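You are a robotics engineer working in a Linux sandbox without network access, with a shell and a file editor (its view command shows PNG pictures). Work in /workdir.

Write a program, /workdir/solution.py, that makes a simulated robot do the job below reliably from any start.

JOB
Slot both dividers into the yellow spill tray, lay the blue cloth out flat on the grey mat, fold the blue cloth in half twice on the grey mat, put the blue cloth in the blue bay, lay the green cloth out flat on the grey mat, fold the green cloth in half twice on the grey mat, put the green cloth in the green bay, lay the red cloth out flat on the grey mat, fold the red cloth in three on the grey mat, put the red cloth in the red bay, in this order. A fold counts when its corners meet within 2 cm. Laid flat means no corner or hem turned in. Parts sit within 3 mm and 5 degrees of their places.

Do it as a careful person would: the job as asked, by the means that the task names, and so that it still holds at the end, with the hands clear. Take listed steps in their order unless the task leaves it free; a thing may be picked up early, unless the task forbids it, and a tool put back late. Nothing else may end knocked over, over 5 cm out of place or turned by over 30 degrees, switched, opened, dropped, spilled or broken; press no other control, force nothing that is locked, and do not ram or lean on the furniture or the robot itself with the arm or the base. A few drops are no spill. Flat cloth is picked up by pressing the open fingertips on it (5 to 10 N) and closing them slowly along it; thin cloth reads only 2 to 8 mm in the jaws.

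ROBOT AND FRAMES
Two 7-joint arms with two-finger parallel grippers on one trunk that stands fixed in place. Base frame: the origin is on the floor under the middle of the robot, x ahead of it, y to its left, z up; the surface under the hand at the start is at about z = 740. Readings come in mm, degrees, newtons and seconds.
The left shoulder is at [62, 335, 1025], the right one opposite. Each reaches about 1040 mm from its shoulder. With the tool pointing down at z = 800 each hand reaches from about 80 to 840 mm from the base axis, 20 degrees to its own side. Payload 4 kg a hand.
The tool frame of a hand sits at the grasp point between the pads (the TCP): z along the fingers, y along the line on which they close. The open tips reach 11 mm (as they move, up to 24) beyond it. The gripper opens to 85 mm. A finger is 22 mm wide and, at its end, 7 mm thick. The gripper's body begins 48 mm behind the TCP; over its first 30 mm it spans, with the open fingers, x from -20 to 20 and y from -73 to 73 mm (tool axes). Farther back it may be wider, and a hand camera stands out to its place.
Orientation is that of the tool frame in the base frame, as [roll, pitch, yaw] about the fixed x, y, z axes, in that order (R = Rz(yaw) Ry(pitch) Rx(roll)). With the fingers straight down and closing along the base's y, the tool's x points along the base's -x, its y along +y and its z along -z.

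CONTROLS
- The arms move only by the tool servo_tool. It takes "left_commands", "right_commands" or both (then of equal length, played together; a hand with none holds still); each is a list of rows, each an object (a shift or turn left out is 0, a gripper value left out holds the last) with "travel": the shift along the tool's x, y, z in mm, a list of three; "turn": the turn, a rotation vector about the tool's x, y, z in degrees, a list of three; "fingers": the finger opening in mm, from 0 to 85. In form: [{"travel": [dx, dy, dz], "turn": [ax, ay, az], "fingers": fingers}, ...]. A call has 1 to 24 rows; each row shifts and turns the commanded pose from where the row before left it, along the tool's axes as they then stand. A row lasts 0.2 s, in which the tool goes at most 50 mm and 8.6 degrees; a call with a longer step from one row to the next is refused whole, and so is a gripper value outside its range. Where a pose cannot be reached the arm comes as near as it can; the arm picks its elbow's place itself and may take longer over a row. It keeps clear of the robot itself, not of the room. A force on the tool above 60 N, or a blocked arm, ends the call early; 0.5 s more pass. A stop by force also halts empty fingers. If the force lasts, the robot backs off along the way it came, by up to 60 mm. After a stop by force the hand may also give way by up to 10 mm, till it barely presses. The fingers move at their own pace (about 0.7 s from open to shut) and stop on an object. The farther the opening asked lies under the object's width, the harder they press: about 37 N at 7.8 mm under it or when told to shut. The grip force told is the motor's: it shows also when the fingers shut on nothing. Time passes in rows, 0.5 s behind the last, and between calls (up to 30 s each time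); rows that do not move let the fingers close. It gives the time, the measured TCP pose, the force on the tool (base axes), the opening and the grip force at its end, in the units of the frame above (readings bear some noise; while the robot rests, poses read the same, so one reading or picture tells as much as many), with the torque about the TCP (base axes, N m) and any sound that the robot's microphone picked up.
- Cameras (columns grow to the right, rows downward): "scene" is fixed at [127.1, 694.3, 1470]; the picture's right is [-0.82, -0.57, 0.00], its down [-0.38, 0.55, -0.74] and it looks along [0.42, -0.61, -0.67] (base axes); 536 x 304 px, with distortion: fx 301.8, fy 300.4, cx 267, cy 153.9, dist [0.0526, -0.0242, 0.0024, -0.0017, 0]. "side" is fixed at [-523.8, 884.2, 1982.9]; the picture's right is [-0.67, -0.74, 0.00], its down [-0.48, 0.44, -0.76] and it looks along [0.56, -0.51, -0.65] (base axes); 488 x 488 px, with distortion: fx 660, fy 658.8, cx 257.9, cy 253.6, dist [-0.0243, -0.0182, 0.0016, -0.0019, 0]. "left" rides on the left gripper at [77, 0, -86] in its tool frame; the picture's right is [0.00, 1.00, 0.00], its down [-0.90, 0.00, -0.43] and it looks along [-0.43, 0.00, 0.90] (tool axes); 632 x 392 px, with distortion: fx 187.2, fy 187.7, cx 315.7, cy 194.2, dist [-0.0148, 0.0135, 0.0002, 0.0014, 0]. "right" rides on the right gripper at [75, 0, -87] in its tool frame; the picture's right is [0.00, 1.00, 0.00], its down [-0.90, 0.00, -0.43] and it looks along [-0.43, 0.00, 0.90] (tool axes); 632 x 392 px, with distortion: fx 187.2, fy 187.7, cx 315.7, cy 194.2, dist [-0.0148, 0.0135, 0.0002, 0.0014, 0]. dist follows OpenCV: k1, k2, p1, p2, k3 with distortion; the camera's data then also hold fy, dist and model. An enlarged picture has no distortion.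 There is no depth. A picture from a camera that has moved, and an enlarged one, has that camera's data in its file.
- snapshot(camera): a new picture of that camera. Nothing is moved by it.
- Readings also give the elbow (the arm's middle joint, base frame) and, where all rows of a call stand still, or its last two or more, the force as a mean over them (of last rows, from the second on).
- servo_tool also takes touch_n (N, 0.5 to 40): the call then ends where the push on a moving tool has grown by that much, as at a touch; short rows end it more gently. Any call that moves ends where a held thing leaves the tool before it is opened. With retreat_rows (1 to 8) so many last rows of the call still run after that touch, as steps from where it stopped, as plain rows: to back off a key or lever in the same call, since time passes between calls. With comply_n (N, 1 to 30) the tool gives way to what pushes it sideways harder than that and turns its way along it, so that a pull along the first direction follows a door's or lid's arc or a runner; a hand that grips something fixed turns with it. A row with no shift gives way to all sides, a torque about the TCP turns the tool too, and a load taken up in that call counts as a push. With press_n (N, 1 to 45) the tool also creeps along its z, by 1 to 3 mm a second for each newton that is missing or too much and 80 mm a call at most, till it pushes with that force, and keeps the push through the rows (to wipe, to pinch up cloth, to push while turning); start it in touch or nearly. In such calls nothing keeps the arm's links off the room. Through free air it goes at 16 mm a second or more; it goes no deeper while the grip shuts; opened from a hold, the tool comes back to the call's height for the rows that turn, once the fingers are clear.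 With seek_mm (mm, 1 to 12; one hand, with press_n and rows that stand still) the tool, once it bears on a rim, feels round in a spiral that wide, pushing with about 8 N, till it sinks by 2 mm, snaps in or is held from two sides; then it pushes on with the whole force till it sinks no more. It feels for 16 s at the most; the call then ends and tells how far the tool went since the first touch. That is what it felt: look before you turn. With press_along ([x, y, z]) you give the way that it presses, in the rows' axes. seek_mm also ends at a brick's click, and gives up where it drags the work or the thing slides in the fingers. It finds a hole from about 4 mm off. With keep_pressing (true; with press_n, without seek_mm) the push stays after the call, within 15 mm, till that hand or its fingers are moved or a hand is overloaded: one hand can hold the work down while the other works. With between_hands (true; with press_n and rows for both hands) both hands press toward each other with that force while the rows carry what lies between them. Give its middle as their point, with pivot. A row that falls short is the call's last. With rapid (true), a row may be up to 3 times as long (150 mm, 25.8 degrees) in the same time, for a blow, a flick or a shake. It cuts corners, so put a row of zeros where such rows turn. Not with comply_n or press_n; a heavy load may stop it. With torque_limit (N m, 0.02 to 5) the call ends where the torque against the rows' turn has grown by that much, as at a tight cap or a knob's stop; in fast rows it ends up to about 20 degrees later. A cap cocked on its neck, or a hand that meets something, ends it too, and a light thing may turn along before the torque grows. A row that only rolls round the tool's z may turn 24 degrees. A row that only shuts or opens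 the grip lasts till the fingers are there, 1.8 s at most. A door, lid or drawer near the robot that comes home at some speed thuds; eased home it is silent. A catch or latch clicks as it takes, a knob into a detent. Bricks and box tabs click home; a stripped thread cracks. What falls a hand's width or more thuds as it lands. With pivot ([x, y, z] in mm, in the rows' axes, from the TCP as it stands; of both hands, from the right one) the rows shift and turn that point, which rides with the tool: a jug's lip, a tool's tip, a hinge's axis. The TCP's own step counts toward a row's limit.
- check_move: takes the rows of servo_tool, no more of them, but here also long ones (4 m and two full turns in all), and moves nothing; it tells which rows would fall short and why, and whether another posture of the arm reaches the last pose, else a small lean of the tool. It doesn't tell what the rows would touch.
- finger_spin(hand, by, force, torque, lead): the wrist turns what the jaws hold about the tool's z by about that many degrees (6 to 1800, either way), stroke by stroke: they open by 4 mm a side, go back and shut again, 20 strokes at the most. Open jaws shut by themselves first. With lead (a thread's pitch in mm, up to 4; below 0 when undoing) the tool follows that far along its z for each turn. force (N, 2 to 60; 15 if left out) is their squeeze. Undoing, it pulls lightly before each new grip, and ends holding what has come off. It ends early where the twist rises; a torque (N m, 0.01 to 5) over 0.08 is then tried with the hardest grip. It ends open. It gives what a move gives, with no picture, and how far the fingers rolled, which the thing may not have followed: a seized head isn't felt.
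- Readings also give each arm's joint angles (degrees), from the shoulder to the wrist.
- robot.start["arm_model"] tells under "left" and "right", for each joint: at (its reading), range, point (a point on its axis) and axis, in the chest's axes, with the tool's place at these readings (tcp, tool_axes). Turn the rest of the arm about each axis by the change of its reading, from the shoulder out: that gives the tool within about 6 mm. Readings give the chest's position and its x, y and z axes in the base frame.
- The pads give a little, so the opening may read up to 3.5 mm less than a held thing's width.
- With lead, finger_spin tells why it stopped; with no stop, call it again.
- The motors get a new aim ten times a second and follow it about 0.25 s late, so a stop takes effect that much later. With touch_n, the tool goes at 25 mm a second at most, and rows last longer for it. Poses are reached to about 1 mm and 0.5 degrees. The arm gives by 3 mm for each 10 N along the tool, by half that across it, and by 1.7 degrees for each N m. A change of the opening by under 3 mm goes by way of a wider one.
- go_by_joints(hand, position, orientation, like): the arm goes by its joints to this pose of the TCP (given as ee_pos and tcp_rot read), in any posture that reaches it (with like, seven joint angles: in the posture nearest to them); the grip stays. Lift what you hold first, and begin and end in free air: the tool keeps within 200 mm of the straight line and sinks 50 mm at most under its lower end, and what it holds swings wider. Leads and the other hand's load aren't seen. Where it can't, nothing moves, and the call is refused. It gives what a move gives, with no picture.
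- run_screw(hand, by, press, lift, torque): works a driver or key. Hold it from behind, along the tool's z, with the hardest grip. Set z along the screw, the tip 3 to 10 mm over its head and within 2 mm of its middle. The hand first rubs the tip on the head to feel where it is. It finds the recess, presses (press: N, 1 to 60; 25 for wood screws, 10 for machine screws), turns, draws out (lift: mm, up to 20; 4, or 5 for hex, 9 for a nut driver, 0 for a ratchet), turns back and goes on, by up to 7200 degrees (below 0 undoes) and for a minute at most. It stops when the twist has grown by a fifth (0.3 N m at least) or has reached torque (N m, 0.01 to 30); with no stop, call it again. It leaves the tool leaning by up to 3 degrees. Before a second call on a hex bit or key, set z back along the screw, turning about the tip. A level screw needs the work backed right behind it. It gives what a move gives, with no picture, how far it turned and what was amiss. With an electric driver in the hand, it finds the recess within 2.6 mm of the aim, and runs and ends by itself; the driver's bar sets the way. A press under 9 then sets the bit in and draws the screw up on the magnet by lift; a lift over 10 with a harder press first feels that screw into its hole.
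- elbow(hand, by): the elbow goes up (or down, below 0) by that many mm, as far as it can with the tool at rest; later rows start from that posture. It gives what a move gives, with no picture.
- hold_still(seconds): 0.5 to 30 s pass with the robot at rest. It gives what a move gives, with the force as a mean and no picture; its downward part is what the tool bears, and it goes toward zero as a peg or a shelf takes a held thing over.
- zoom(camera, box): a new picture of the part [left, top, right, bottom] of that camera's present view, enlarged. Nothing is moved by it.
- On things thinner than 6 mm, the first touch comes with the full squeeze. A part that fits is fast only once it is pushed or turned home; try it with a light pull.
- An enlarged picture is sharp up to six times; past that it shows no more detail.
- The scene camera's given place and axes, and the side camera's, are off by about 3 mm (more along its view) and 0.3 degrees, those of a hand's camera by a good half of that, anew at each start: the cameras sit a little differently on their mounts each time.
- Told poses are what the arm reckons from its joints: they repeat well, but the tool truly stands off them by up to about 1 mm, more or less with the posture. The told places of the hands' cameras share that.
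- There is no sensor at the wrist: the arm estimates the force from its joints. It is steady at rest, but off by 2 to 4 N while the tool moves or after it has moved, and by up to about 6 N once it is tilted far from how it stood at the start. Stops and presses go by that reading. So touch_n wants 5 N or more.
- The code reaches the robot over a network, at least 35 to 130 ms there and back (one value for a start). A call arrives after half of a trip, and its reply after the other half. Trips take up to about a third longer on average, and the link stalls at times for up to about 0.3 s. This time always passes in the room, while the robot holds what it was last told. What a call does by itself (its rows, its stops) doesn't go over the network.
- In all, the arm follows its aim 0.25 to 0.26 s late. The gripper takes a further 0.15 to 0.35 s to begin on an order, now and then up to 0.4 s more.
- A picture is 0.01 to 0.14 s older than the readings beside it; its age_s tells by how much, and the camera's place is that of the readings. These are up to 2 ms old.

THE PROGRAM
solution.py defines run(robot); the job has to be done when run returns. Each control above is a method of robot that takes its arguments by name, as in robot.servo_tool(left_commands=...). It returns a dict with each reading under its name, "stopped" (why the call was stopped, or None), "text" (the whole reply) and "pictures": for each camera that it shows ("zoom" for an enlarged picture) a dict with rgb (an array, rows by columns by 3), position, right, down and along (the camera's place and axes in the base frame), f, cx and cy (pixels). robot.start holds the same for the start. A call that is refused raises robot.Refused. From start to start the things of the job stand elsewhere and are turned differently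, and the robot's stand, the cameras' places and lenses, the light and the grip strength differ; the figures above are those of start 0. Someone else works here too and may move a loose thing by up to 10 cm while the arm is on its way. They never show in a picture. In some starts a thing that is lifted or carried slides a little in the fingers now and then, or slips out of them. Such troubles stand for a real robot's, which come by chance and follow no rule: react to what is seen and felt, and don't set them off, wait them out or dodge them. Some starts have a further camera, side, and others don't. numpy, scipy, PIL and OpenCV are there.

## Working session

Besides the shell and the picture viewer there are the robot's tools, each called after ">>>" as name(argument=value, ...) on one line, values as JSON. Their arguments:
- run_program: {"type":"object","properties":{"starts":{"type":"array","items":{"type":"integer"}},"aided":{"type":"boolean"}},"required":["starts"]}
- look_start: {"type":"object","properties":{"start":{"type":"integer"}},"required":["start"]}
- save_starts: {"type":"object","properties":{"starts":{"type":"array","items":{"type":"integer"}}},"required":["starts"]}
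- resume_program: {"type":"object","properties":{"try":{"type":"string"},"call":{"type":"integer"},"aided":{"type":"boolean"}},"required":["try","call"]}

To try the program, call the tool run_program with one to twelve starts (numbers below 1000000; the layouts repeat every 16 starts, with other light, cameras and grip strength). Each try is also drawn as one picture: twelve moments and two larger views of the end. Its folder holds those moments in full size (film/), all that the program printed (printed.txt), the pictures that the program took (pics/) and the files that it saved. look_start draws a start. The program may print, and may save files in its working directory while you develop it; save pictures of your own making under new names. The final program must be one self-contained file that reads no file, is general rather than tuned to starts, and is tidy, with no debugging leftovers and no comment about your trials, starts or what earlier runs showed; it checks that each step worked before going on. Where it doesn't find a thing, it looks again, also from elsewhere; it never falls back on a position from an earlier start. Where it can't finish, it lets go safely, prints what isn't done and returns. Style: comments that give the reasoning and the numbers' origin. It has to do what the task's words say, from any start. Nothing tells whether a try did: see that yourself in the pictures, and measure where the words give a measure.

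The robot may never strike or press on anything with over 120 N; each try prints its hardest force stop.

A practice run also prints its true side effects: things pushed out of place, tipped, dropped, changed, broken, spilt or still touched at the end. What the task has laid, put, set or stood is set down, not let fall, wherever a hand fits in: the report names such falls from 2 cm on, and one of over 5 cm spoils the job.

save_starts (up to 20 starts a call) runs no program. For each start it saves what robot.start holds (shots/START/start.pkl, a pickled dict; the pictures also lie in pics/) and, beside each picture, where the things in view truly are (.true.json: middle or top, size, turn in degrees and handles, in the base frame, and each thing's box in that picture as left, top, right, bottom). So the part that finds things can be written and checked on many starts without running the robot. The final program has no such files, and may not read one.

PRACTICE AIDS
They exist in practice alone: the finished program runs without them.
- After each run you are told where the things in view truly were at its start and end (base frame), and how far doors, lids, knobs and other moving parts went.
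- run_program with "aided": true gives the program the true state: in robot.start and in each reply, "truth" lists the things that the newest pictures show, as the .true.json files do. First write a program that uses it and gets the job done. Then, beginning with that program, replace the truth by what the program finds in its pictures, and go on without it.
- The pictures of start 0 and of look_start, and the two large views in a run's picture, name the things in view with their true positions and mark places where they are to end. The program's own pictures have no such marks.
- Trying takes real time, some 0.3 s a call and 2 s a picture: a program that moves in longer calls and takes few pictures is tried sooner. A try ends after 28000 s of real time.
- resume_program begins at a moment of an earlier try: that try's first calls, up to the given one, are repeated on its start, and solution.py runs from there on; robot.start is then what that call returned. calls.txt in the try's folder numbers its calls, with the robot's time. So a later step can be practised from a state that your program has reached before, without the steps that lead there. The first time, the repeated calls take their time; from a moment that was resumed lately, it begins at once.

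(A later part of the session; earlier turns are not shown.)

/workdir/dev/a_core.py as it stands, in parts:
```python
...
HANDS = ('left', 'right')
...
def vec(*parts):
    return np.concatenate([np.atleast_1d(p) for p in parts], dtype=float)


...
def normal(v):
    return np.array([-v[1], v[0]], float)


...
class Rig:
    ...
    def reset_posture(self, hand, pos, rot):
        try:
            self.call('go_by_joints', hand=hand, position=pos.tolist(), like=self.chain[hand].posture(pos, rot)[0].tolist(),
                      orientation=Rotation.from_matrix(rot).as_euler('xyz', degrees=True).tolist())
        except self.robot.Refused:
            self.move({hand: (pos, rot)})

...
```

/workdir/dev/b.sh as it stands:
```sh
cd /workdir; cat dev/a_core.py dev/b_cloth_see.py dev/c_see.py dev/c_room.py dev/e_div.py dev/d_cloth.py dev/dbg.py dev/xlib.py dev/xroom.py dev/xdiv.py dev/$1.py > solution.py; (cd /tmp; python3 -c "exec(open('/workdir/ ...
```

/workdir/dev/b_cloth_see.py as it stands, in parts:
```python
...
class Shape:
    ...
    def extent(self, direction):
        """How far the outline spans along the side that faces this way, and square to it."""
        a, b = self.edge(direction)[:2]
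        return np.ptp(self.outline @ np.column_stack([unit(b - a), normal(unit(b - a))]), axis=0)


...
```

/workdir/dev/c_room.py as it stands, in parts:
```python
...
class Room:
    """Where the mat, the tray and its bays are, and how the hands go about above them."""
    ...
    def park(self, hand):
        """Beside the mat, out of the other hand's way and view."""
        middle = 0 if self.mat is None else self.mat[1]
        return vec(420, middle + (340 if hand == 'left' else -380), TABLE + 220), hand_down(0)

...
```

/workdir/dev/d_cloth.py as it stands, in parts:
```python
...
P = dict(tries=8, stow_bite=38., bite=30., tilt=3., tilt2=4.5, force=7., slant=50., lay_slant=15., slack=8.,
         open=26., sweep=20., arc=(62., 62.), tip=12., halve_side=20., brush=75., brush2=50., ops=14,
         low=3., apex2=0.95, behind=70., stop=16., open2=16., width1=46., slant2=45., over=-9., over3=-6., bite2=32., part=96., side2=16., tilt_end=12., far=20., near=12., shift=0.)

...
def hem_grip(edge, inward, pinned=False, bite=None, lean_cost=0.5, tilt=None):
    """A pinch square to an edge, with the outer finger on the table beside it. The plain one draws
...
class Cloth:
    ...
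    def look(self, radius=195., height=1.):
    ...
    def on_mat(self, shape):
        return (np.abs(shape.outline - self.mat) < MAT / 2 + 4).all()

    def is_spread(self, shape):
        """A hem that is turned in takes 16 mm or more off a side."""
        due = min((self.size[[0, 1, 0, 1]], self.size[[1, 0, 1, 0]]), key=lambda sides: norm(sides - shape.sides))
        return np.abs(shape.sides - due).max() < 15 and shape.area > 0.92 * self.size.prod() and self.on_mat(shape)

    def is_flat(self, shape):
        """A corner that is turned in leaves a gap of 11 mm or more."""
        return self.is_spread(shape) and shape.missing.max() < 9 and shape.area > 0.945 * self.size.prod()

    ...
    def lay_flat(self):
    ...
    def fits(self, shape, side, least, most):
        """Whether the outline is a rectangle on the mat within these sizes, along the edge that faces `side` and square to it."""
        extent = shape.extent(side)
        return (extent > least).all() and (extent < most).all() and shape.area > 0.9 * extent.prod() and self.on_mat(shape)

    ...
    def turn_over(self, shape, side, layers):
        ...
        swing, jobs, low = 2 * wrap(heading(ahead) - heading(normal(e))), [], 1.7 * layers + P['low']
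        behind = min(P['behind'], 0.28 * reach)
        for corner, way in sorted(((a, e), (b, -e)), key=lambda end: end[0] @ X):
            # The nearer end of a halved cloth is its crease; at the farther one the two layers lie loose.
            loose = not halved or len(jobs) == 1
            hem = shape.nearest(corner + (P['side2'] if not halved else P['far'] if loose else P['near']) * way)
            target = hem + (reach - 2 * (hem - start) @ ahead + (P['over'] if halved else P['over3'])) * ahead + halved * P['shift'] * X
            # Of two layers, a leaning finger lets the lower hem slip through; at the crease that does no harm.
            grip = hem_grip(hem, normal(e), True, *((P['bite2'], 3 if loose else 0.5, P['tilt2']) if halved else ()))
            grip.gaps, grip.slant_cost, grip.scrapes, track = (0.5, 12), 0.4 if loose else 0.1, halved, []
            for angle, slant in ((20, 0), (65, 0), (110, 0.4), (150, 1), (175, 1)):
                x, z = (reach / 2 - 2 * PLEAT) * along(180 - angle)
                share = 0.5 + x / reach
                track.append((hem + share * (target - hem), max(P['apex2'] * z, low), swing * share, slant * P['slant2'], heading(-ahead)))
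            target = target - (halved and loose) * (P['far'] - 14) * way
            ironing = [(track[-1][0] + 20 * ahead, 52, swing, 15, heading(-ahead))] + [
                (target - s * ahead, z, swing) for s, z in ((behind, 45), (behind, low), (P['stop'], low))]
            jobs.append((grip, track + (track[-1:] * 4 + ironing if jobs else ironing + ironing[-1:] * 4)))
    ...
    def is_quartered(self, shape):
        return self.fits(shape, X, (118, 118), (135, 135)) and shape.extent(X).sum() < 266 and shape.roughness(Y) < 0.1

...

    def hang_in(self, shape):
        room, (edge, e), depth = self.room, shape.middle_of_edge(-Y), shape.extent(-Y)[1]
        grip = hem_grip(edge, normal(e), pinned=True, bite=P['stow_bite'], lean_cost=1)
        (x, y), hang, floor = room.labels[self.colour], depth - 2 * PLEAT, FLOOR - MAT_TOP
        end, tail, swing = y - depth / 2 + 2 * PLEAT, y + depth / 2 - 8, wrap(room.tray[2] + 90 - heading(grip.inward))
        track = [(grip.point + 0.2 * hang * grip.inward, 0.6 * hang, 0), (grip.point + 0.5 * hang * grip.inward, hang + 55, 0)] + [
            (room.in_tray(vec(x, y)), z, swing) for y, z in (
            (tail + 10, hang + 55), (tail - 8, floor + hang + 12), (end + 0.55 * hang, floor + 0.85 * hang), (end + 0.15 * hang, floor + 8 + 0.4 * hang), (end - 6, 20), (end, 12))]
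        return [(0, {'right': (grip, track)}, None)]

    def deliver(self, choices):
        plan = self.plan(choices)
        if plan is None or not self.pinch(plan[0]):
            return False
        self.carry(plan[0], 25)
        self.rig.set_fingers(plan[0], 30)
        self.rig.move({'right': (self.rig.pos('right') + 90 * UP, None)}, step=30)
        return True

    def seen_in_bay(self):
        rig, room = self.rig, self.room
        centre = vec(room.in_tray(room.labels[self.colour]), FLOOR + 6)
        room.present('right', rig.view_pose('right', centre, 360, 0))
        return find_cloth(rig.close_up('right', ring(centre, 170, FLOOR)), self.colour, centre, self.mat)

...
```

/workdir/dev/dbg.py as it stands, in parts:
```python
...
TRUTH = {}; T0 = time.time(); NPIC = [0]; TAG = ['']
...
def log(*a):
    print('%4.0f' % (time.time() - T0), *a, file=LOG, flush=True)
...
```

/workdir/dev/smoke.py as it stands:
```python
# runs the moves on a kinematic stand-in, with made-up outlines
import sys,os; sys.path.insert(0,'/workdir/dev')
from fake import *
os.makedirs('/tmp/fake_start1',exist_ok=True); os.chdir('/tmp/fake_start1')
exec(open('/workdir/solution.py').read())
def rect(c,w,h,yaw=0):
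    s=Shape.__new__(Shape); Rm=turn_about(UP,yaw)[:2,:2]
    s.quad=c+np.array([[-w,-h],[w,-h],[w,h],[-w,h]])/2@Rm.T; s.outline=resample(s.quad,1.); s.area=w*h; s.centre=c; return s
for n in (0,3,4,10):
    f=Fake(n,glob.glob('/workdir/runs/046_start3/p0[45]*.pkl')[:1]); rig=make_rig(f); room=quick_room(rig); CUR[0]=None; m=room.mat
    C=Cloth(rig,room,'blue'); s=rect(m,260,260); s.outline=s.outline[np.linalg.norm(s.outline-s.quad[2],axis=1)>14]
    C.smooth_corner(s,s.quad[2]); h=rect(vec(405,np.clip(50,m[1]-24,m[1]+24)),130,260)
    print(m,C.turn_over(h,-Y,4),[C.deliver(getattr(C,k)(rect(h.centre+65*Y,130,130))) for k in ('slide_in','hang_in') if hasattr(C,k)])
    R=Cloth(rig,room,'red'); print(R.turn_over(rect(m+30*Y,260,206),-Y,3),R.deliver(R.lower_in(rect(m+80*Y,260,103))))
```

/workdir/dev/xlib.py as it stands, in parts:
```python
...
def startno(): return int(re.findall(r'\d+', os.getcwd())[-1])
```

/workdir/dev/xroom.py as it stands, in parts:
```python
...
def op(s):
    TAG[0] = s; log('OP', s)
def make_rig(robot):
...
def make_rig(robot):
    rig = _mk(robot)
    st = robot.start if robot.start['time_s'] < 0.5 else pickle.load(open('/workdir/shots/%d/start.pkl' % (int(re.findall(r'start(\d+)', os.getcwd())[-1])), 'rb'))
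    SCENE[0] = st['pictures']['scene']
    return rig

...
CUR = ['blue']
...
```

View /tmp/m.png

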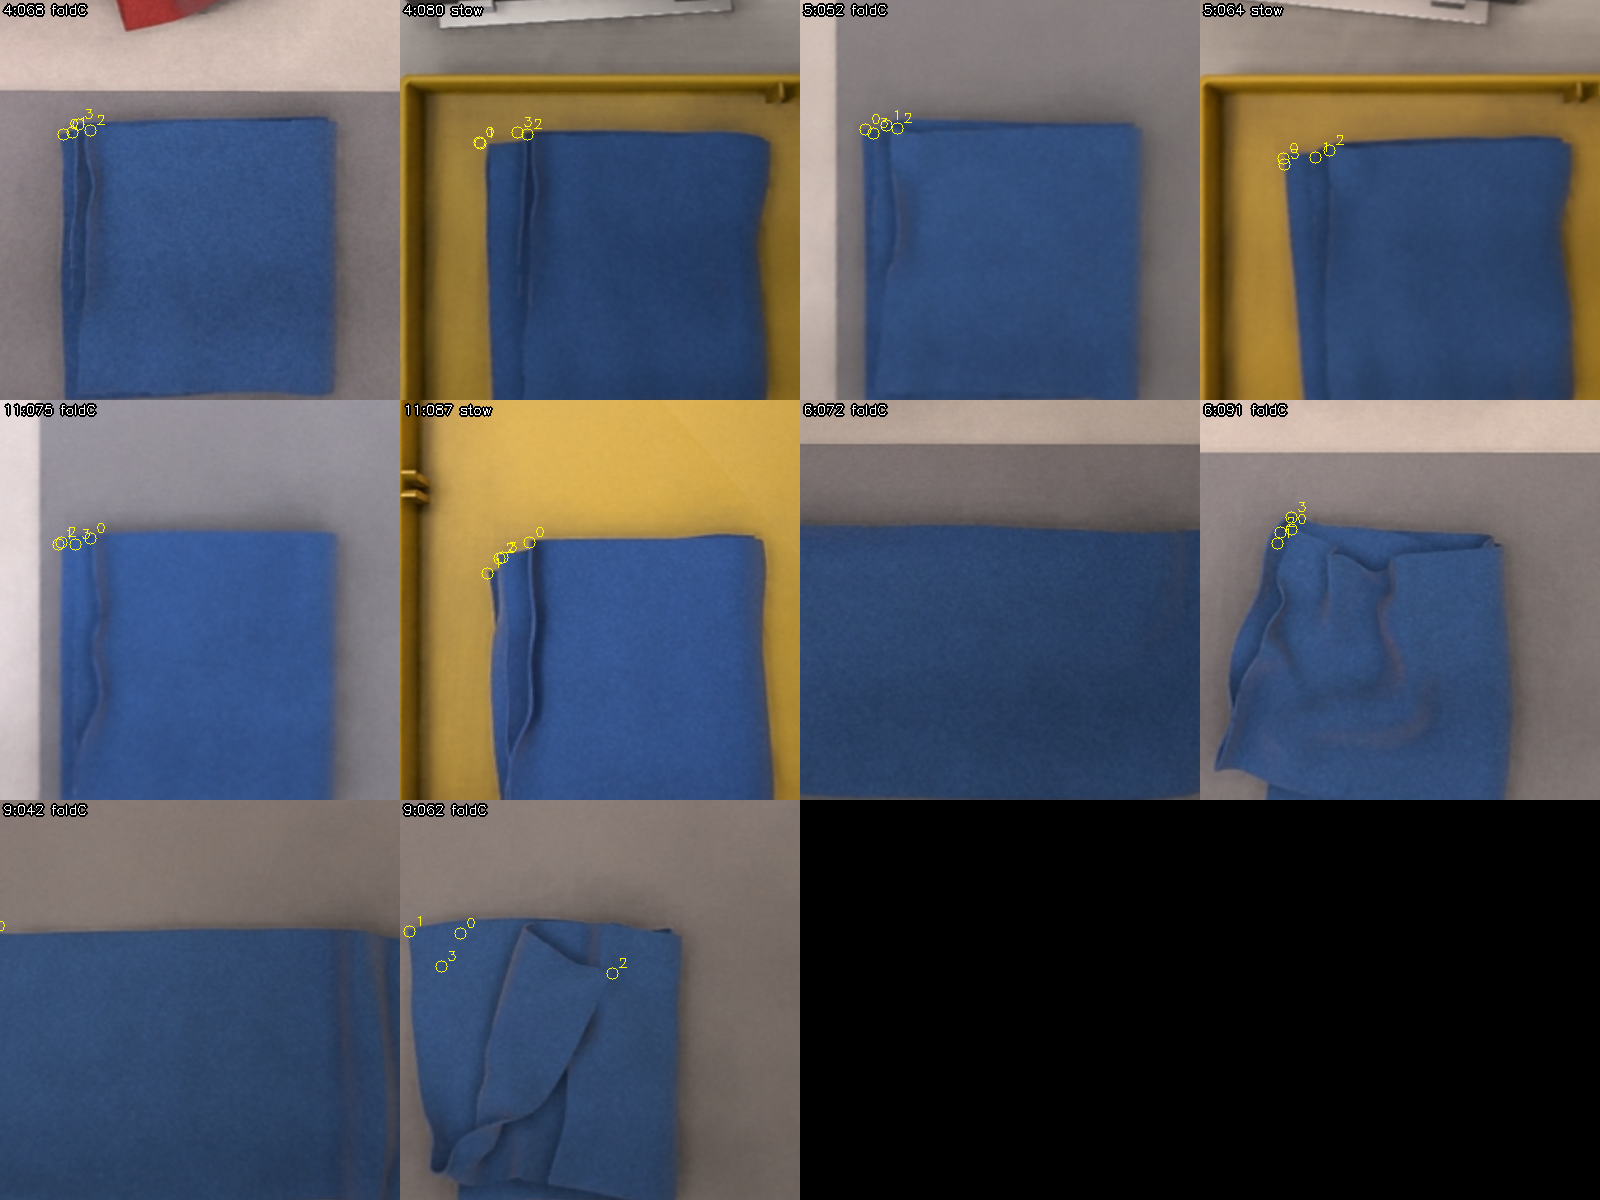

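```bash
cd /workdir; python3 - <<'E'
p='dev/d_cloth.py'; s=open(p).read()
s=s.replace("width1=46.","width1=34.").replace("over=-9.","over=6.").replace("tilt_end=12., far=20., near=12.","tilt_end=10., far=18., near=16., scrape=1").replace("part=96.","part=98.")
s=s.replace('''            grip = hem_grip(hem, normal(e), True, *((P['bite2'], 3 if loose else 0.5, P['tilt2']) if halved else ()))
            grip.gaps, grip.slant_cost, grip.scrapes, track = (0.5, 12), 0.4 if loose else 0.1, halved, []''','''            scrapes = halved and loose and P['scrape']
            grip = hem_grip(hem, normal(e), True, *((P['bite2'], 3 if loose else 0.5, 3. if scrapes else P['tilt2']) if halved else ()))
            grip.gaps, grip.slant_cost, grip.scrapes, track = (0.5, 12), 0.4 if loose else 0.1, scrapes, []''')
a=s.index('    def hang_in'); b=s.index('    def deliver')
s=s[:a]+s[b:]
s=s.replace("shape.area > 0.92 * self.size.prod() and self.on_mat(shape)","shape.area > 0.9 * self.size.prod() and self.on_mat(shape)").replace("shape.area > 0.945 * self.size.prod()","shape.area > 0.925 * self.size.prod()")
s=s.replace("(118, 118), (135, 135)) and shape.extent(X).sum() < 266","(118, 118), (141, 137)) and shape.extent(X).sum() < 274")
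s=s.replace("shape.area > 0.9 * extent.prod()","shape.area > 0.86 * extent.prod()")
open(p,'w').write(s)
E
cat > dev/x28.py <<'E'
def quick_room(rig, reset=True):
    room = Room(rig); room.mat = vec(TRUTH['grey mat']['top'][:2]); room.tray = vec(room.mat + (30, -350), 0)
    room.labels = {'blue': vec(-85, 67), 'green': vec(85, 67), 'red': vec(0, -83)}
    for h in HANDS * reset: rig.reset_posture(h, *room.park(h))
    return room
Cloth.open_out = lambda *a: None
_drag = Cloth.drag_out
Cloth.drag_out = lambda s, g: None if TAG[0] == 'foldC' else _drag(s, g)
def once(rig, room, c, limit):
    op('begin ' + c); C = Cloth(rig, room, c); CUR[0] = c; C.place = vec(TRUTH[c + ' cloth']['centre'][:2]); LIMIT[0] = limit
    try:
        s = (C.fold_in_three if c == 'red' else C.fold_in_four)(C.lay_flat())
    except Trouble as e: log('!! TROUBLE', e); s = None
    if s is None and c != 'blue': return
    if s is None: s = C.look(); op('clear')
    C.deliver((C.lower_in if c == 'red' else C.slide_in)(s)); C.seen_in_bay()
def run(robot):
    rig = make_rig(robot); room = quick_room(rig); CUR[0] = None; n = startno()
    P['scrape'] = n % 3 > 0
    once(rig, room, 'blue', 100)
    once(rig, room, ('green', 'red')[n % 2], 330)
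E
bash dev/b.sh x28; python3 dev/smoke.py
```

```text
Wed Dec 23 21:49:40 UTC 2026
[425.  60.] True [True]
True True
[475.  10.] True [True]
True True
[375. 110.] True [True]
True True
[425.  10.] True [True]
True True
```

>>> run_program(starts=[12,13,14,15,16,17,18,19,20,21,22,23], aided=true)

```text
start 12: the program ran to its end; ended at 407 s after 193 calls; force stops 0; side effects: none; picture: runs/048_start12/film.png
truly, at the start (base frame, mm): long divider middle [850.0, -276.0, 760.0], turned 89.0 degrees; short divider middle [720.0, -224.0, 765.0], turned -84.0 degrees; blue cloth middle [427.0, 361.0, 754.0], its own corners [[369.0, 402.0, 741.0], [381.0, 307.0, 741.0], [545.0, 273.0, 746.0], [447.0, 487.0, 741.0]], 46% lying open; grey mat top [475.0, 10.0, 741.0], turned -90.0 degrees; blue bay top [419.0, -272.0, 744.0], turned -90.0 degrees; green cloth middle [689.0, 266.0, 755.0], its own corners [[691.0, 299.0, 741.0], [761.0, 256.0, 754.0], [671.0, 328.0, 766.0], [583.0, 290.0, 741.0]], 25% lying open; green bay top [590.0, -272.0, 744.0], turned -90.0 degrees; red cloth middle [754.0, 62.0, 756.0], its own corners [[737.0, 59.0, 741.0], [793.0, -70.0, 742.0], [706.0, 86.0, 760.0], [722.0, 173.0, 741.0]], 27% lying open; red bay top [505.0, -424.0, 744.0], turned -90.0 degrees; spill tray middle [505.0, -340.0, 757.0], turned -90.0 degrees; divider stand middle [742.0, -221.0, 748.0], turned -84.0 degrees
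truly, at the end (base frame, mm): long divider middle [850.0, -276.0, 760.0], turned 89.0 degrees; short divider middle [720.0, -224.0, 765.0], turned -84.0 degrees; blue cloth middle [420.0, -285.0, 751.0], its own corners [[481.0, -234.0, 746.0], [475.0, -220.0, 747.0], [476.0, -222.0, 755.0], [478.0, -225.0, 745.0]], 23% lying open; grey mat top [475.0, 10.0, 741.0], turned -90.0 degrees; blue bay top [419.0, -272.0, 744.0], turned -90.0 degrees; green cloth middle [473.0, 111.0, 747.0], its own corners [[530.0, 162.0, 742.0], [528.0, 177.0, 751.0], [537.0, 172.0, 748.0], [531.0, 165.0, 746.0]], 27% lying open; green bay top [590.0, -272.0, 744.0], turned -90.0 degrees; red cloth middle [754.0, 62.0, 756.0], its own corners [[737.0, 59.0, 741.0], [793.0, -70.0, 742.0], [706.0, 86.0, 760.0], [722.0, 173.0, 741.0]], 27% lying open; red bay top [505.0, -424.0, 744.0], turned -90.0 degrees; spill tray middle [505.0, -340.0, 757.0], turned -90.0 degrees; divider stand middle [742.0, -221.0, 748.0], turned -84.0 degrees

start 13: the program ran to its end; ended at 413 s after 182 calls; force stops 0; side effects: none; picture: runs/048_start13/film.png
truly, at the start (base frame, mm): long divider middle [894.0, -230.0, 760.0], turned 89.0 degrees; short divider middle [686.0, -235.0, 765.0], turned -113.0 degrees; blue cloth middle [393.0, 311.0, 756.0], its own corners [[359.0, 351.0, 743.0], [333.0, 284.0, 741.0], [480.0, 248.0, 744.0], [460.0, 418.0, 741.0]], 31% lying open; grey mat top [425.0, 10.0, 741.0], turned -90.0 degrees; blue bay top [369.0, -272.0, 744.0], turned -90.0 degrees; green cloth middle [736.0, 292.0, 756.0], its own corners [[735.0, 324.0, 741.0], [806.0, 317.0, 743.0], [755.0, 356.0, 768.0], [624.0, 296.0, 741.0]], 25% lying open; green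 bay top [540.0, -272.0, 744.0], turned -90.0 degrees; red cloth middle [708.0, 29.0, 758.0], its own corners [[696.0, 62.0, 741.0], [712.0, -80.0, 742.0], [679.0, 67.0, 753.0], [659.0, 135.0, 741.0]], 24% lying open; red bay top [455.0, -424.0, 744.0], turned -90.0 degrees; spill tray middle [455.0, -340.0, 757.0], turned -90.0 degrees; divider stand middle [706.0, -244.0, 748.0], turned -113.0 degrees
truly, at the end (base frame, mm): long divider middle [894.0, -230.0, 760.0], turned 89.0 degrees; short divider middle [686.0, -235.0, 765.0], turned -113.0 degrees; blue cloth middle [376.0, -284.0, 751.0], its own corners [[438.0, -226.0, 745.0], [419.0, -229.0, 776.0], [434.0, -224.0, 759.0], [439.0, -235.0, 746.0]], 24% lying open; grey mat top [425.0, 10.0, 741.0], turned -90.0 degrees; blue bay top [369.0, -272.0, 744.0], turned -90.0 degrees; green cloth middle [736.0, 292.0, 756.0], its own corners [[735.0, 324.0, 741.0], [806.0, 317.0, 743.0], [755.0, 356.0, 768.0], [624.0, 296.0, 741.0]], 25% lying open; green bay top [540.0, -272.0, 744.0], turned -90.0 degrees; red cloth middle [456.0, -420.0, 753.0], its own corners [[581.0, -453.0, 751.0], [581.0, -383.0, 775.0], [343.0, -351.0, 747.0], [337.0, -447.0, 758.0]], 33% lying open; red bay top [455.0, -424.0, 744.0], turned -90.0 degrees; spill tray middle [455.0, -340.0, 757.0], turned -90.0 degrees; divider stand middle [706.0, -244.0, 748.0], turned -113.0 degrees

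start 14: the program ran to its end; ended at 391 s after 187 calls; force stops 0; side effects: none; picture: runs/048_start14/film.png
truly, at the start (base frame, mm): long divider middle [828.0, -132.0, 760.0], turned 102.0 degrees; short divider middle [670.0, -248.0, 765.0], turned -84.0 degrees; blue cloth middle [412.0, 361.0, 758.0], its own corners [[375.0, 432.0, 741.0], [363.0, 341.0, 741.0], [457.0, 284.0, 741.0], [486.0, 452.0, 741.0]], 35% lying open; grey mat top [425.0, 60.0, 741.0], turned -90.0 degrees; blue bay top [369.0, -222.0, 744.0], turned -90.0 degrees; green cloth middle [651.0, 363.0, 755.0], its own corners [[666.0, 393.0, 741.0], [717.0, 337.0, 741.0], [669.0, 420.0, 768.0], [579.0, 444.0, 741.0]], 26% lying open; green bay top [540.0, -222.0, 744.0], turned -90.0 degrees; red cloth middle [668.0, 139.0, 758.0], its own corners [[662.0, 162.0, 741.0], [669.0, 32.0, 742.0], [663.0, 170.0, 766.0], [681.0, 266.0, 741.0]], 26% lying open; red bay top [455.0, -374.0, 744.0], turned -90.0 degrees; spill tray middle [455.0, -290.0, 757.0], turned -90.0 degrees; divider stand middle [692.0, -246.0, 748.0], turned -84.0 degrees
truly, at the end (base frame, mm): long divider middle [828.0, -132.0, 760.0], turned 102.0 degrees; short divider middle [670.0, -248.0, 765.0], turned -84.0 degrees; blue cloth middle [369.0, -236.0, 749.0], its own corners [[424.0, -167.0, 746.0], [421.0, -173.0, 749.0], [431.0, -182.0, 748.0], [432.0, -184.0, 749.0]], 24% lying open; grey mat top [425.0, 60.0, 741.0], turned -90.0 degrees; blue bay top [369.0, -222.0, 744.0], turned -90.0 degrees; green cloth middle [540.0, -225.0, 750.0], its own corners [[602.0, -166.0, 750.0], [599.0, -161.0, 748.0], [598.0, -167.0, 747.0], [595.0, -168.0, 745.0]], 25% lying open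; green bay top [540.0, -222.0, 744.0], turned -90.0 degrees; red cloth middle [668.0, 139.0, 758.0], its own corners [[662.0, 162.0, 741.0], [669.0, 32.0, 742.0], [667.0, 185.0, 760.0], [681.0, 266.0, 741.0]], 26% lying open; red bay top [455.0, -374.0, 744.0], turned -90.0 degrees; spill tray middle [455.0, -290.0, 757.0], turned -90.0 degrees; divider stand middle [692.0, -246.0, 748.0], turned -84.0 degrees

start 15: the program ran to its end; ended at 400 s after 176 calls; force stops 0; side effects: none; picture: runs/048_start15/film.png
truly, at the start (base frame, mm): long divider middle [782.0, -210.0, 765.0], turned -78.0 degrees; short divider middle [739.0, -218.0, 765.0], turned -78.0 degrees; blue cloth middle [352.0, 307.0, 758.0], its own corners [[317.0, 374.0, 741.0], [299.0, 289.0, 741.0], [446.0, 217.0, 742.0], [410.0, 407.0, 741.0]], 37% lying open; grey mat top [425.0, 10.0, 741.0], turned -90.0 degrees; blue bay top [369.0, -272.0, 744.0], turned -90.0 degrees; green cloth middle [707.0, 350.0, 755.0], its own corners [[721.0, 376.0, 741.0], [775.0, 330.0, 743.0], [720.0, 408.0, 756.0], [635.0, 428.0, 741.0]], 26% lying open; green bay top [540.0, -272.0, 744.0], turned -90.0 degrees; red cloth middle [691.0, 112.0, 756.0], its own corners [[663.0, 142.0, 741.0], [697.0, 7.0, 742.0], [662.0, 181.0, 761.0], [631.0, 215.0, 744.0]], 23% lying open; red bay top [455.0, -424.0, 744.0], turned -90.0 degrees; spill tray middle [455.0, -340.0, 757.0], turned -90.0 degrees; divider stand middle [761.0, -214.0, 748.0], turned -78.0 degrees
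truly, at the end (base frame, mm): long divider middle [782.0, -210.0, 765.0], turned -78.0 degrees; short divider middle [739.0, -218.0, 765.0], turned -78.0 degrees; blue cloth middle [378.0, -276.0, 750.0], its own corners [[445.0, -225.0, 745.0], [448.0, -236.0, 746.0], [442.0, -211.0, 754.0], [435.0, -226.0, 753.0]], 25% lying open; grey mat top [425.0, 10.0, 741.0], turned -90.0 degrees; blue bay top [369.0, -272.0, 744.0], turned -90.0 degrees; green cloth middle [707.0, 350.0, 755.0], its own corners [[721.0, 376.0, 741.0], [775.0, 330.0, 743.0], [720.0, 408.0, 756.0], [635.0, 428.0, 741.0]], 26% lying open; green bay top [540.0, -272.0, 744.0], turned -90.0 degrees; red cloth middle [453.0, -433.0, 749.0], its own corners [[578.0, -377.0, 758.0], [567.0, -453.0, 761.0], [332.0, -489.0, 755.0], [333.0, -404.0, 773.0]], 34% lying open; red bay top [455.0, -424.0, 744.0], turned -90.0 degrees; spill tray middle [455.0, -340.0, 757.0], turned -90.0 degrees

start 16: the program ran to its end; ended at 388 s after 178 calls; force stops 0; side effects: none; picture: runs/048_start16/film.png
truly, at the start (base frame, mm): long divider middle [787.0, -132.0, 760.0], turned -90.0 degrees; short divider middle [673.0, -217.0, 765.0], turned -84.0 degrees; blue cloth middle [387.0, 435.0, 757.0], its own corners [[378.0, 500.0, 741.0], [314.0, 404.0, 743.0], [398.0, 325.0, 743.0], [471.0, 517.0, 741.0]], 36% lying open; grey mat top [425.0, 60.0, 741.0], turned -90.0 degrees; blue bay top [369.0, -222.0, 744.0], turned -90.0 degrees; green cloth middle [704.0, 400.0, 755.0], its own corners [[713.0, 438.0, 741.0], [775.0, 392.0, 741.0], [700.0, 462.0, 773.0], [620.0, 463.0, 741.0]], 26% lying open; green bay top [540.0, -222.0, 744.0], turned -90.0 degrees; red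 cloth middle [686.0, 115.0, 758.0], its own corners [[669.0, 129.0, 741.0], [765.0, 20.0, 742.0], [666.0, 57.0, 781.0], [664.0, 231.0, 742.0]], 27% lying open; red bay top [455.0, -374.0, 744.0], turned -90.0 degrees; spill tray middle [455.0, -290.0, 757.0], turned -90.0 degrees; divider stand middle [694.0, -214.0, 748.0], turned -84.0 degrees
truly, at the end (base frame, mm): long divider middle [787.0, -132.0, 760.0], turned -90.0 degrees; short divider middle [673.0, -217.0, 765.0], turned -84.0 degrees; blue cloth middle [367.0, -226.0, 749.0], its own corners [[425.0, -170.0, 747.0], [425.0, -175.0, 746.0], [426.0, -168.0, 753.0], [421.0, -162.0, 760.0]], 26% lying open; grey mat top [425.0, 60.0, 741.0], turned -90.0 degrees; blue bay top [369.0, -222.0, 744.0], turned -90.0 degrees; green cloth middle [536.0, -227.0, 749.0], its own corners [[595.0, -174.0, 745.0], [584.0, -169.0, 752.0], [590.0, -155.0, 756.0], [595.0, -168.0, 750.0]], 26% lying open; green bay top [540.0, -222.0, 744.0], turned -90.0 degrees; red cloth middle [686.0, 116.0, 758.0], its own corners [[669.0, 129.0, 741.0], [765.0, 20.0, 742.0], [666.0, 57.0, 781.0], [664.0, 231.0, 742.0]], 27% lying open; red bay top [455.0, -374.0, 744.0], turned -90.0 degrees; spill tray middle [455.0, -290.0, 757.0], turned -90.0 degrees; divider stand middle [694.0, -214.0, 748.0], turned -84.0 degrees

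start 17: the program ran to its end; ended at 377 s after 177 calls; force stops 0; side effects: none; picture: runs/048_start17/film.png
truly, at the start (base frame, mm): long divider middle [771.0, -281.0, 765.0], turned -108.0 degrees; short divider middle [729.0, -267.0, 765.0], turned -108.0 degrees; blue cloth middle [445.0, 393.0, 754.0], its own corners [[407.0, 454.0, 741.0], [381.0, 362.0, 741.0], [520.0, 265.0, 746.0], [518.0, 496.0, 741.0]], 48% lying open; grey mat top [475.0, 10.0, 741.0], turned -90.0 degrees; blue bay top [419.0, -272.0, 744.0], turned -90.0 degrees; green cloth middle [697.0, 333.0, 754.0], its own corners [[696.0, 364.0, 741.0], [770.0, 334.0, 741.0], [719.0, 409.0, 769.0], [597.0, 367.0, 741.0]], 27% lying open; green bay top [590.0, -272.0, 744.0], turned -90.0 degrees; red cloth middle [757.0, 106.0, 757.0], its own corners [[735.0, 132.0, 741.0], [772.0, -6.0, 742.0], [715.0, 162.0, 759.0], [721.0, 220.0, 741.0]], 23% lying open; red bay top [505.0, -424.0, 744.0], turned -90.0 degrees; spill tray middle [505.0, -340.0, 757.0], turned -90.0 degrees; divider stand middle [750.0, -274.0, 748.0], turned -108.0 degrees
truly, at the end (base frame, mm): long divider middle [771.0, -281.0, 765.0], turned -108.0 degrees; short divider middle [729.0, -267.0, 765.0], turned -108.0 degrees; blue cloth middle [426.0, -276.0, 751.0], its own corners [[495.0, -236.0, 746.0], [486.0, -209.0, 755.0], [487.0, -223.0, 757.0], [479.0, -213.0, 745.0]], 25% lying open; grey mat top [475.0, 10.0, 741.0], turned -90.0 degrees; blue bay top [419.0, -272.0, 744.0], turned -90.0 degrees; green cloth middle [697.0, 333.0, 754.0], its own corners [[696.0, 364.0, 741.0], [770.0, 334.0, 741.0], [719.0, 409.0, 769.0], [597.0, 367.0, 741.0]], 27% lying open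; green bay top [590.0, -272.0, 744.0], turned -90.0 degrees; red cloth middle [477.0, 108.0, 745.0], its own corners [[347.0, 144.0, 753.0], [355.0, 59.0, 745.0], [612.0, 80.0, 744.0], [598.0, 154.0, 760.0]], 35% lying open; red bay top [505.0, -424.0, 744.0], turned -90.0 degrees; spill tray middle [505.0, -340.0, 757.0], turned -90.0 degrees; divider stand middle [750.0, -274.0, 748.0], turned -108.0 degrees

start 18: the program ran to its end; ended at 384 s after 176 calls; force stops 0; side effects: none; picture: runs/048_start18/film.png
truly, at the start (base frame, mm): long divider middle [758.0, -299.0, 765.0], turned -95.0 degrees; short divider middle [714.0, -295.0, 765.0], turned -95.0 degrees; blue cloth middle [423.0, 335.0, 757.0], its own corners [[426.0, 369.0, 742.0], [373.0, 296.0, 741.0], [430.0, 255.0, 741.0], [505.0, 408.0, 742.0]], 26% lying open; grey mat top [475.0, -40.0, 741.0], turned -90.0 degrees; blue bay top [419.0, -322.0, 744.0], turned -90.0 degrees; green cloth middle [791.0, 272.0, 755.0], its own corners [[807.0, 308.0, 741.0], [870.0, 258.0, 741.0], [794.0, 340.0, 770.0], [675.0, 303.0, 741.0]], 26% lying open; green bay top [590.0, -322.0, 744.0], turned -90.0 degrees; red cloth middle [712.0, 9.0, 757.0], its own corners [[698.0, 31.0, 741.0], [723.0, -98.0, 742.0], [687.0, 24.0, 774.0], [672.0, 127.0, 741.0]], 25% lying open; red bay top [505.0, -474.0, 744.0], turned -90.0 degrees; spill tray middle [505.0, -390.0, 757.0], turned -90.0 degrees; divider stand middle [736.0, -297.0, 748.0], turned -95.0 degrees
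truly, at the end (base frame, mm): long divider middle [758.0, -299.0, 765.0], turned -95.0 degrees; short divider middle [714.0, -295.0, 765.0], turned -95.0 degrees; blue cloth middle [417.0, -335.0, 752.0], its own corners [[491.0, -295.0, 750.0], [473.0, -274.0, 759.0], [364.0, -348.0, 757.0], [485.0, -296.0, 748.0]], 25% lying open; grey mat top [475.0, -40.0, 741.0], turned -90.0 degrees; blue bay top [419.0, -322.0, 744.0], turned -90.0 degrees; green cloth middle [412.0, -15.0, 744.0], its own corners [[463.0, -144.0, 759.0], [472.0, -143.0, 742.0], [470.0, 115.0, 742.0], [468.0, 110.0, 744.0]], 49% lying open; green bay top [590.0, -322.0, 744.0], turned -90.0 degrees; red cloth middle [712.0, 9.0, 757.0], its own corners [[698.0, 31.0, 741.0], [723.0, -98.0, 742.0], [687.0, 24.0, 774.0], [672.0, 127.0, 741.0]], 25% lying open; red bay top [505.0, -474.0, 744.0], turned -90.0 degrees; spill tray middle [505.0, -390.0, 757.0], turned -90.0 degrees; divider stand middle [736.0, -297.0, 748.0], turned -95.0 degrees

start 19: the program ran to its end; ended at 390 s after 168 calls; force stops 0; side effects: none; picture: runs/048_start19/film.png
truly, at the start (base frame, mm): long divider middle [781.0, -309.0, 765.0], turned -108.0 degrees; short divider middle [739.0, -296.0, 765.0], turned -108.0 degrees; blue cloth middle [442.0, 313.0, 757.0], its own corners [[404.0, 375.0, 741.0], [380.0, 275.0, 741.0], [542.0, 212.0, 741.0], [488.0, 426.0, 741.0]], 43% lying open; grey mat top [475.0, 10.0, 741.0], turned -90.0 degrees; blue bay top [419.0, -272.0, 744.0], turned -90.0 degrees; green cloth middle [723.0, 342.0, 758.0], its own corners [[736.0, 378.0, 741.0], [780.0, 289.0, 760.0], [753.0, 373.0, 789.0], [622.0, 386.0, 741.0]], 25% lying open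; green bay top [590.0, -272.0, 744.0], turned -90.0 degrees; red cloth middle [721.0, 88.0, 759.0], its own corners [[682.0, 117.0, 741.0], [738.0, -8.0, 742.0], [687.0, 78.0, 785.0], [667.0, 195.0, 741.0]], 24% lying open; red bay top [505.0, -424.0, 744.0], turned -90.0 degrees; spill tray middle [505.0, -340.0, 757.0], turned -90.0 degrees; divider stand middle [760.0, -302.0, 748.0], turned -108.0 degrees
truly, at the end (base frame, mm): long divider middle [781.0, -309.0, 765.0], turned -108.0 degrees; short divider middle [739.0, -296.0, 765.0], turned -108.0 degrees; blue cloth middle [425.0, -273.0, 749.0], its own corners [[492.0, -234.0, 747.0], [493.0, -209.0, 746.0], [492.0, -216.0, 755.0], [487.0, -230.0, 745.0]], 27% lying open; grey mat top [475.0, 10.0, 741.0], turned -90.0 degrees; blue bay top [419.0, -272.0, 744.0], turned -90.0 degrees; green cloth middle [723.0, 342.0, 758.0], its own corners [[736.0, 378.0, 741.0], [780.0, 289.0, 760.0], [753.0, 373.0, 789.0], [622.0, 386.0, 741.0]], 25% lying open; green bay top [590.0, -272.0, 744.0], turned -90.0 degrees; red cloth middle [504.0, -437.0, 753.0], its own corners [[383.0, -385.0, 752.0], [394.0, -474.0, 763.0], [637.0, -448.0, 745.0], [622.0, -398.0, 769.0]], 31% lying open; red bay top [505.0, -424.0, 744.0], turned -90.0 degrees; spill tray middle [505.0, -340.0, 757.0], turned -90.0 degrees; divider stand middle [760.0, -302.0, 748.0], turned -108.0 degrees

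start 20: the program ran to its end; ended at 347 s after 154 calls; force stops 1, the hardest at 76 N; side effects: none; picture: runs/048_start20/film.png
truly, at the start (base frame, mm): long divider middle [751.0, -164.0, 760.0], turned -78.0 degrees; short divider middle [623.0, -165.0, 765.0], turned -87.0 degrees; blue cloth middle [387.0, 436.0, 759.0], its own corners [[368.0, 489.0, 741.0], [325.0, 406.0, 741.0], [416.0, 316.0, 742.0], [457.0, 512.0, 741.0]], 38% lying open; grey mat top [375.0, 110.0, 741.0], turned -90.0 degrees; blue bay top [320.0, -172.0, 744.0], turned -90.0 degrees; green cloth middle [664.0, 370.0, 756.0], its own corners [[679.0, 399.0, 741.0], [723.0, 332.0, 751.0], [671.0, 432.0, 776.0], [573.0, 435.0, 741.0]], 25% lying open; green bay top [491.0, -172.0, 744.0], turned -90.0 degrees; red cloth middle [610.0, 176.0, 758.0], its own corners [[587.0, 196.0, 741.0], [643.0, 82.0, 742.0], [571.0, 225.0, 768.0], [570.0, 296.0, 741.0]], 23% lying open; red bay top [405.0, -324.0, 744.0], turned -90.0 degrees; divider stand middle [645.0, -164.0, 748.0], turned -87.0 degrees; spill tray middle [405.0, -240.0, 757.0], turned -90.0 degrees
truly, at the end (base frame, mm): long divider middle [751.0, -164.0, 760.0], turned -78.0 degrees; short divider middle [623.0, -165.0, 765.0], turned -87.0 degrees; blue cloth middle [326.0, -179.0, 751.0], its own corners [[391.0, -134.0, 745.0], [396.0, -127.0, 751.0], [402.0, -133.0, 749.0], [385.0, -127.0, 745.0]], 25% lying open; grey mat top [375.0, 110.0, 741.0], turned -90.0 degrees; blue bay top [320.0, -172.0, 744.0], turned -90.0 degrees; green cloth middle [378.0, 43.0, 748.0], its own corners [[322.0, 195.0, 753.0], [239.0, 15.0, 766.0], [451.0, -65.0, 747.0], [524.0, 73.0, 742.0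]], 72% lying open; green bay top [491.0, -172.0, 744.0], turned -90.0 degrees; red cloth middle [610.0, 176.0, 758.0], its own corners [[587.0, 196.0, 741.0], [643.0, 82.0, 742.0], [571.0, 225.0, 768.0], [570.0, 296.0, 741.0]], 23% lying open; red bay top [405.0, -324.0, 744.0], turned -90.0 degrees; spill tray middle [405.0, -240.0, 757.0], turned -90.0 degrees; divider stand middle [645.0, -164.0, 748.0], turned -87.0 degrees

start 21: the program ran to its end; ended at 346 s after 149 calls; force stops 0; side effects: none; picture: runs/048_start21/film.png
truly, at the start (base frame, mm): long divider middle [889.0, -279.0, 760.0], turned -86.0 degrees; short divider middle [727.0, -247.0, 765.0], turned -96.0 degrees; blue cloth middle [448.0, 350.0, 755.0], its own corners [[412.0, 415.0, 741.0], [390.0, 321.0, 747.0], [525.0, 230.0, 744.0], [513.0, 457.0, 741.0]], 46% lying open; grey mat top [475.0, 10.0, 741.0], turned -90.0 degrees; blue bay top [419.0, -272.0, 744.0], turned -90.0 degrees; green cloth middle [686.0, 363.0, 754.0], its own corners [[691.0, 402.0, 741.0], [774.0, 373.0, 755.0], [682.0, 422.0, 763.0], [573.0, 361.0, 741.0]], 29% lying open; green bay top [590.0, -272.0, 744.0], turned -90.0 degrees; red cloth middle [800.0, 99.0, 760.0], its own corners [[771.0, 132.0, 741.0], [794.0, -2.0, 742.0], [762.0, 104.0, 780.0], [789.0, 221.0, 741.0]], 26% lying open; red bay top [505.0, -424.0, 744.0], turned -90.0 degrees; spill tray middle [505.0, -340.0, 757.0], turned -90.0 degrees
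truly, at the end (base frame, mm): long divider middle [889.0, -279.0, 760.0], turned -86.0 degrees; short divider middle [727.0, -247.0, 765.0], turned -96.0 degrees; blue cloth middle [423.0, -282.0, 751.0], its own corners [[488.0, -241.0, 746.0], [492.0, -217.0, 750.0], [490.0, -220.0, 752.0], [484.0, -242.0, 745.0]], 26% lying open; grey mat top [475.0, 10.0, 741.0], turned -90.0 degrees; blue bay top [419.0, -272.0, 744.0], turned -90.0 degrees; green cloth middle [686.0, 363.0, 754.0], its own corners [[691.0, 402.0, 741.0], [774.0, 374.0, 755.0], [682.0, 422.0, 762.0], [573.0, 361.0, 741.0]], 30% lying open; green bay top [590.0, -272.0, 744.0], turned -90.0 degrees; red cloth middle [500.0, -431.0, 748.0], its own corners [[375.0, -485.0, 746.0], [370.0, -402.0, 753.0], [609.0, -393.0, 773.0], [625.0, -461.0, 760.0]], 34% lying open; red bay top [505.0, -424.0, 744.0], turned -90.0 degrees; spill tray middle [505.0, -340.0, 757.0], turned -90.0 degrees; divider stand middle [749.0, -249.0, 748.0], turned -96.0 degrees

start 22: the program ran to its end; ended at 294 s after 141 calls; force stops 0; side effects: none; picture: runs/048_start22/film.png
truly, at the start (base frame, mm): long divider middle [815.0, -216.0, 760.0], turned 76.0 degrees; short divider middle [688.0, -235.0, 765.0], turned -99.0 degrees; blue cloth middle [427.0, 450.0, 756.0], its own corners [[401.0, 524.0, 741.0], [378.0, 414.0, 742.0], [456.0, 378.0, 741.0], [508.0, 543.0, 741.0]], 41% lying open; grey mat top [425.0, 60.0, 741.0], turned -90.0 degrees; blue bay top [370.0, -222.0, 744.0], turned -90.0 degrees; green cloth middle [748.0, 392.0, 756.0], its own corners [[770.0, 428.0, 741.0], [806.0, 362.0, 741.0], [759.0, 455.0, 753.0], [674.0, 470.0, 743.0]], 25% lying open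; green bay top [541.0, -222.0, 744.0], turned -90.0 degrees; red cloth middle [665.0, 99.0, 760.0], its own corners [[645.0, 123.0, 741.0], [683.0, -16.0, 742.0], [630.0, 66.0, 780.0], [627.0, 209.0, 741.0]], 24% lying open; red bay top [455.0, -374.0, 744.0], turned -90.0 degrees; spill tray middle [455.0, -290.0, 757.0], turned -90.0 degrees; divider stand middle [710.0, -238.0, 748.0], turned -99.0 degrees
truly, at the end (base frame, mm): long divider middle [815.0, -216.0, 760.0], turned 76.0 degrees; short divider middle [688.0, -235.0, 765.0], turned -99.0 degrees; blue cloth middle [369.0, -215.0, 758.0], its own corners [[305.0, -104.0, 742.0], [459.0, -109.0, 745.0], [443.0, -252.0, 745.0], [350.0, -243.0, 745.0]], 54% lying open; grey mat top [425.0, 60.0, 741.0], turned -90.0 degrees; blue bay top [370.0, -222.0, 744.0], turned -90.0 degrees; green cloth middle [537.0, -225.0, 750.0], its own corners [[595.0, -162.0, 746.0], [591.0, -176.0, 762.0], [594.0, -160.0, 745.0], [598.0, -174.0, 751.0]], 25% lying open; green bay top [541.0, -222.0, 744.0], turned -90.0 degrees; red cloth middle [666.0, 99.0, 760.0], its own corners [[645.0, 123.0, 741.0], [683.0, -16.0, 742.0], [629.0, 68.0, 780.0], [626.0, 209.0, 741.0]], 25% lying open; red bay top [455.0, -374.0, 744.0], turned -90.0 degrees; spill tray middle [455.0, -290.0, 757.0], turned -90.0 degrees; divider stand middle [710.0, -238.0, 748.0], turned -99.0 degrees

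start 23: the program ran to its end; ended at 368 s after 169 calls; force stops 0; side effects: none; picture: runs/048_start23/film.png
truly, at the start (base frame, mm): long divider middle [881.0, -241.0, 760.0], turned 80.0 degrees; short divider middle [724.0, -126.0, 765.0], turned -86.0 degrees; blue cloth middle [455.0, 403.0, 757.0], its own corners [[444.0, 458.0, 741.0], [390.0, 398.0, 741.0], [539.0, 298.0, 745.0], [518.0, 499.0, 741.0]], 40% lying open; grey mat top [475.0, 60.0, 741.0], turned -90.0 degrees; blue bay top [419.0, -222.0, 744.0], turned -90.0 degrees; green cloth middle [759.0, 383.0, 755.0], its own corners [[775.0, 418.0, 741.0], [828.0, 354.0, 742.0], [755.0, 443.0, 758.0], [678.0, 458.0, 741.0]], 27% lying open; green bay top [590.0, -222.0, 744.0], turned -90.0 degrees; red cloth middle [701.0, 118.0, 759.0], its own corners [[677.0, 153.0, 741.0], [714.0, 22.0, 742.0], [657.0, 110.0, 798.0], [666.0, 237.0, 741.0]], 24% lying open; red bay top [505.0, -374.0, 744.0], turned -90.0 degrees; spill tray middle [505.0, -290.0, 757.0], turned -90.0 degrees; divider stand middle [746.0, -125.0, 748.0], turned -86.0 degrees
truly, at the end (base frame, mm): long divider middle [881.0, -241.0, 760.0], turned 80.0 degrees; short divider middle [724.0, -126.0, 765.0], turned -86.0 degrees; blue cloth middle [420.0, -233.0, 749.0], its own corners [[481.0, -175.0, 747.0], [476.0, -165.0, 758.0], [479.0, -171.0, 754.0], [477.0, -177.0, 745.0]], 26% lying open; grey mat top [475.0, 60.0, 741.0], turned -90.0 degrees; blue bay top [419.0, -222.0, 744.0], turned -90.0 degrees; green cloth middle [759.0, 383.0, 755.0], its own corners [[775.0, 418.0, 741.0], [828.0, 354.0, 742.0], [755.0, 443.0, 758.0], [678.0, 458.0, 741.0]], 27% lying open; green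 bay top [590.0, -222.0, 744.0], turned -90.0 degrees; red cloth middle [504.0, -378.0, 749.0], its own corners [[384.0, -431.0, 757.0], [375.0, -350.0, 749.0], [628.0, -331.0, 753.0], [619.0, -395.0, 776.0]], 34% lying open; red bay top [505.0, -374.0, 744.0], turned -90.0 degrees; spill tray middle [505.0, -290.0, 757.0], turned -90.0 degrees
```

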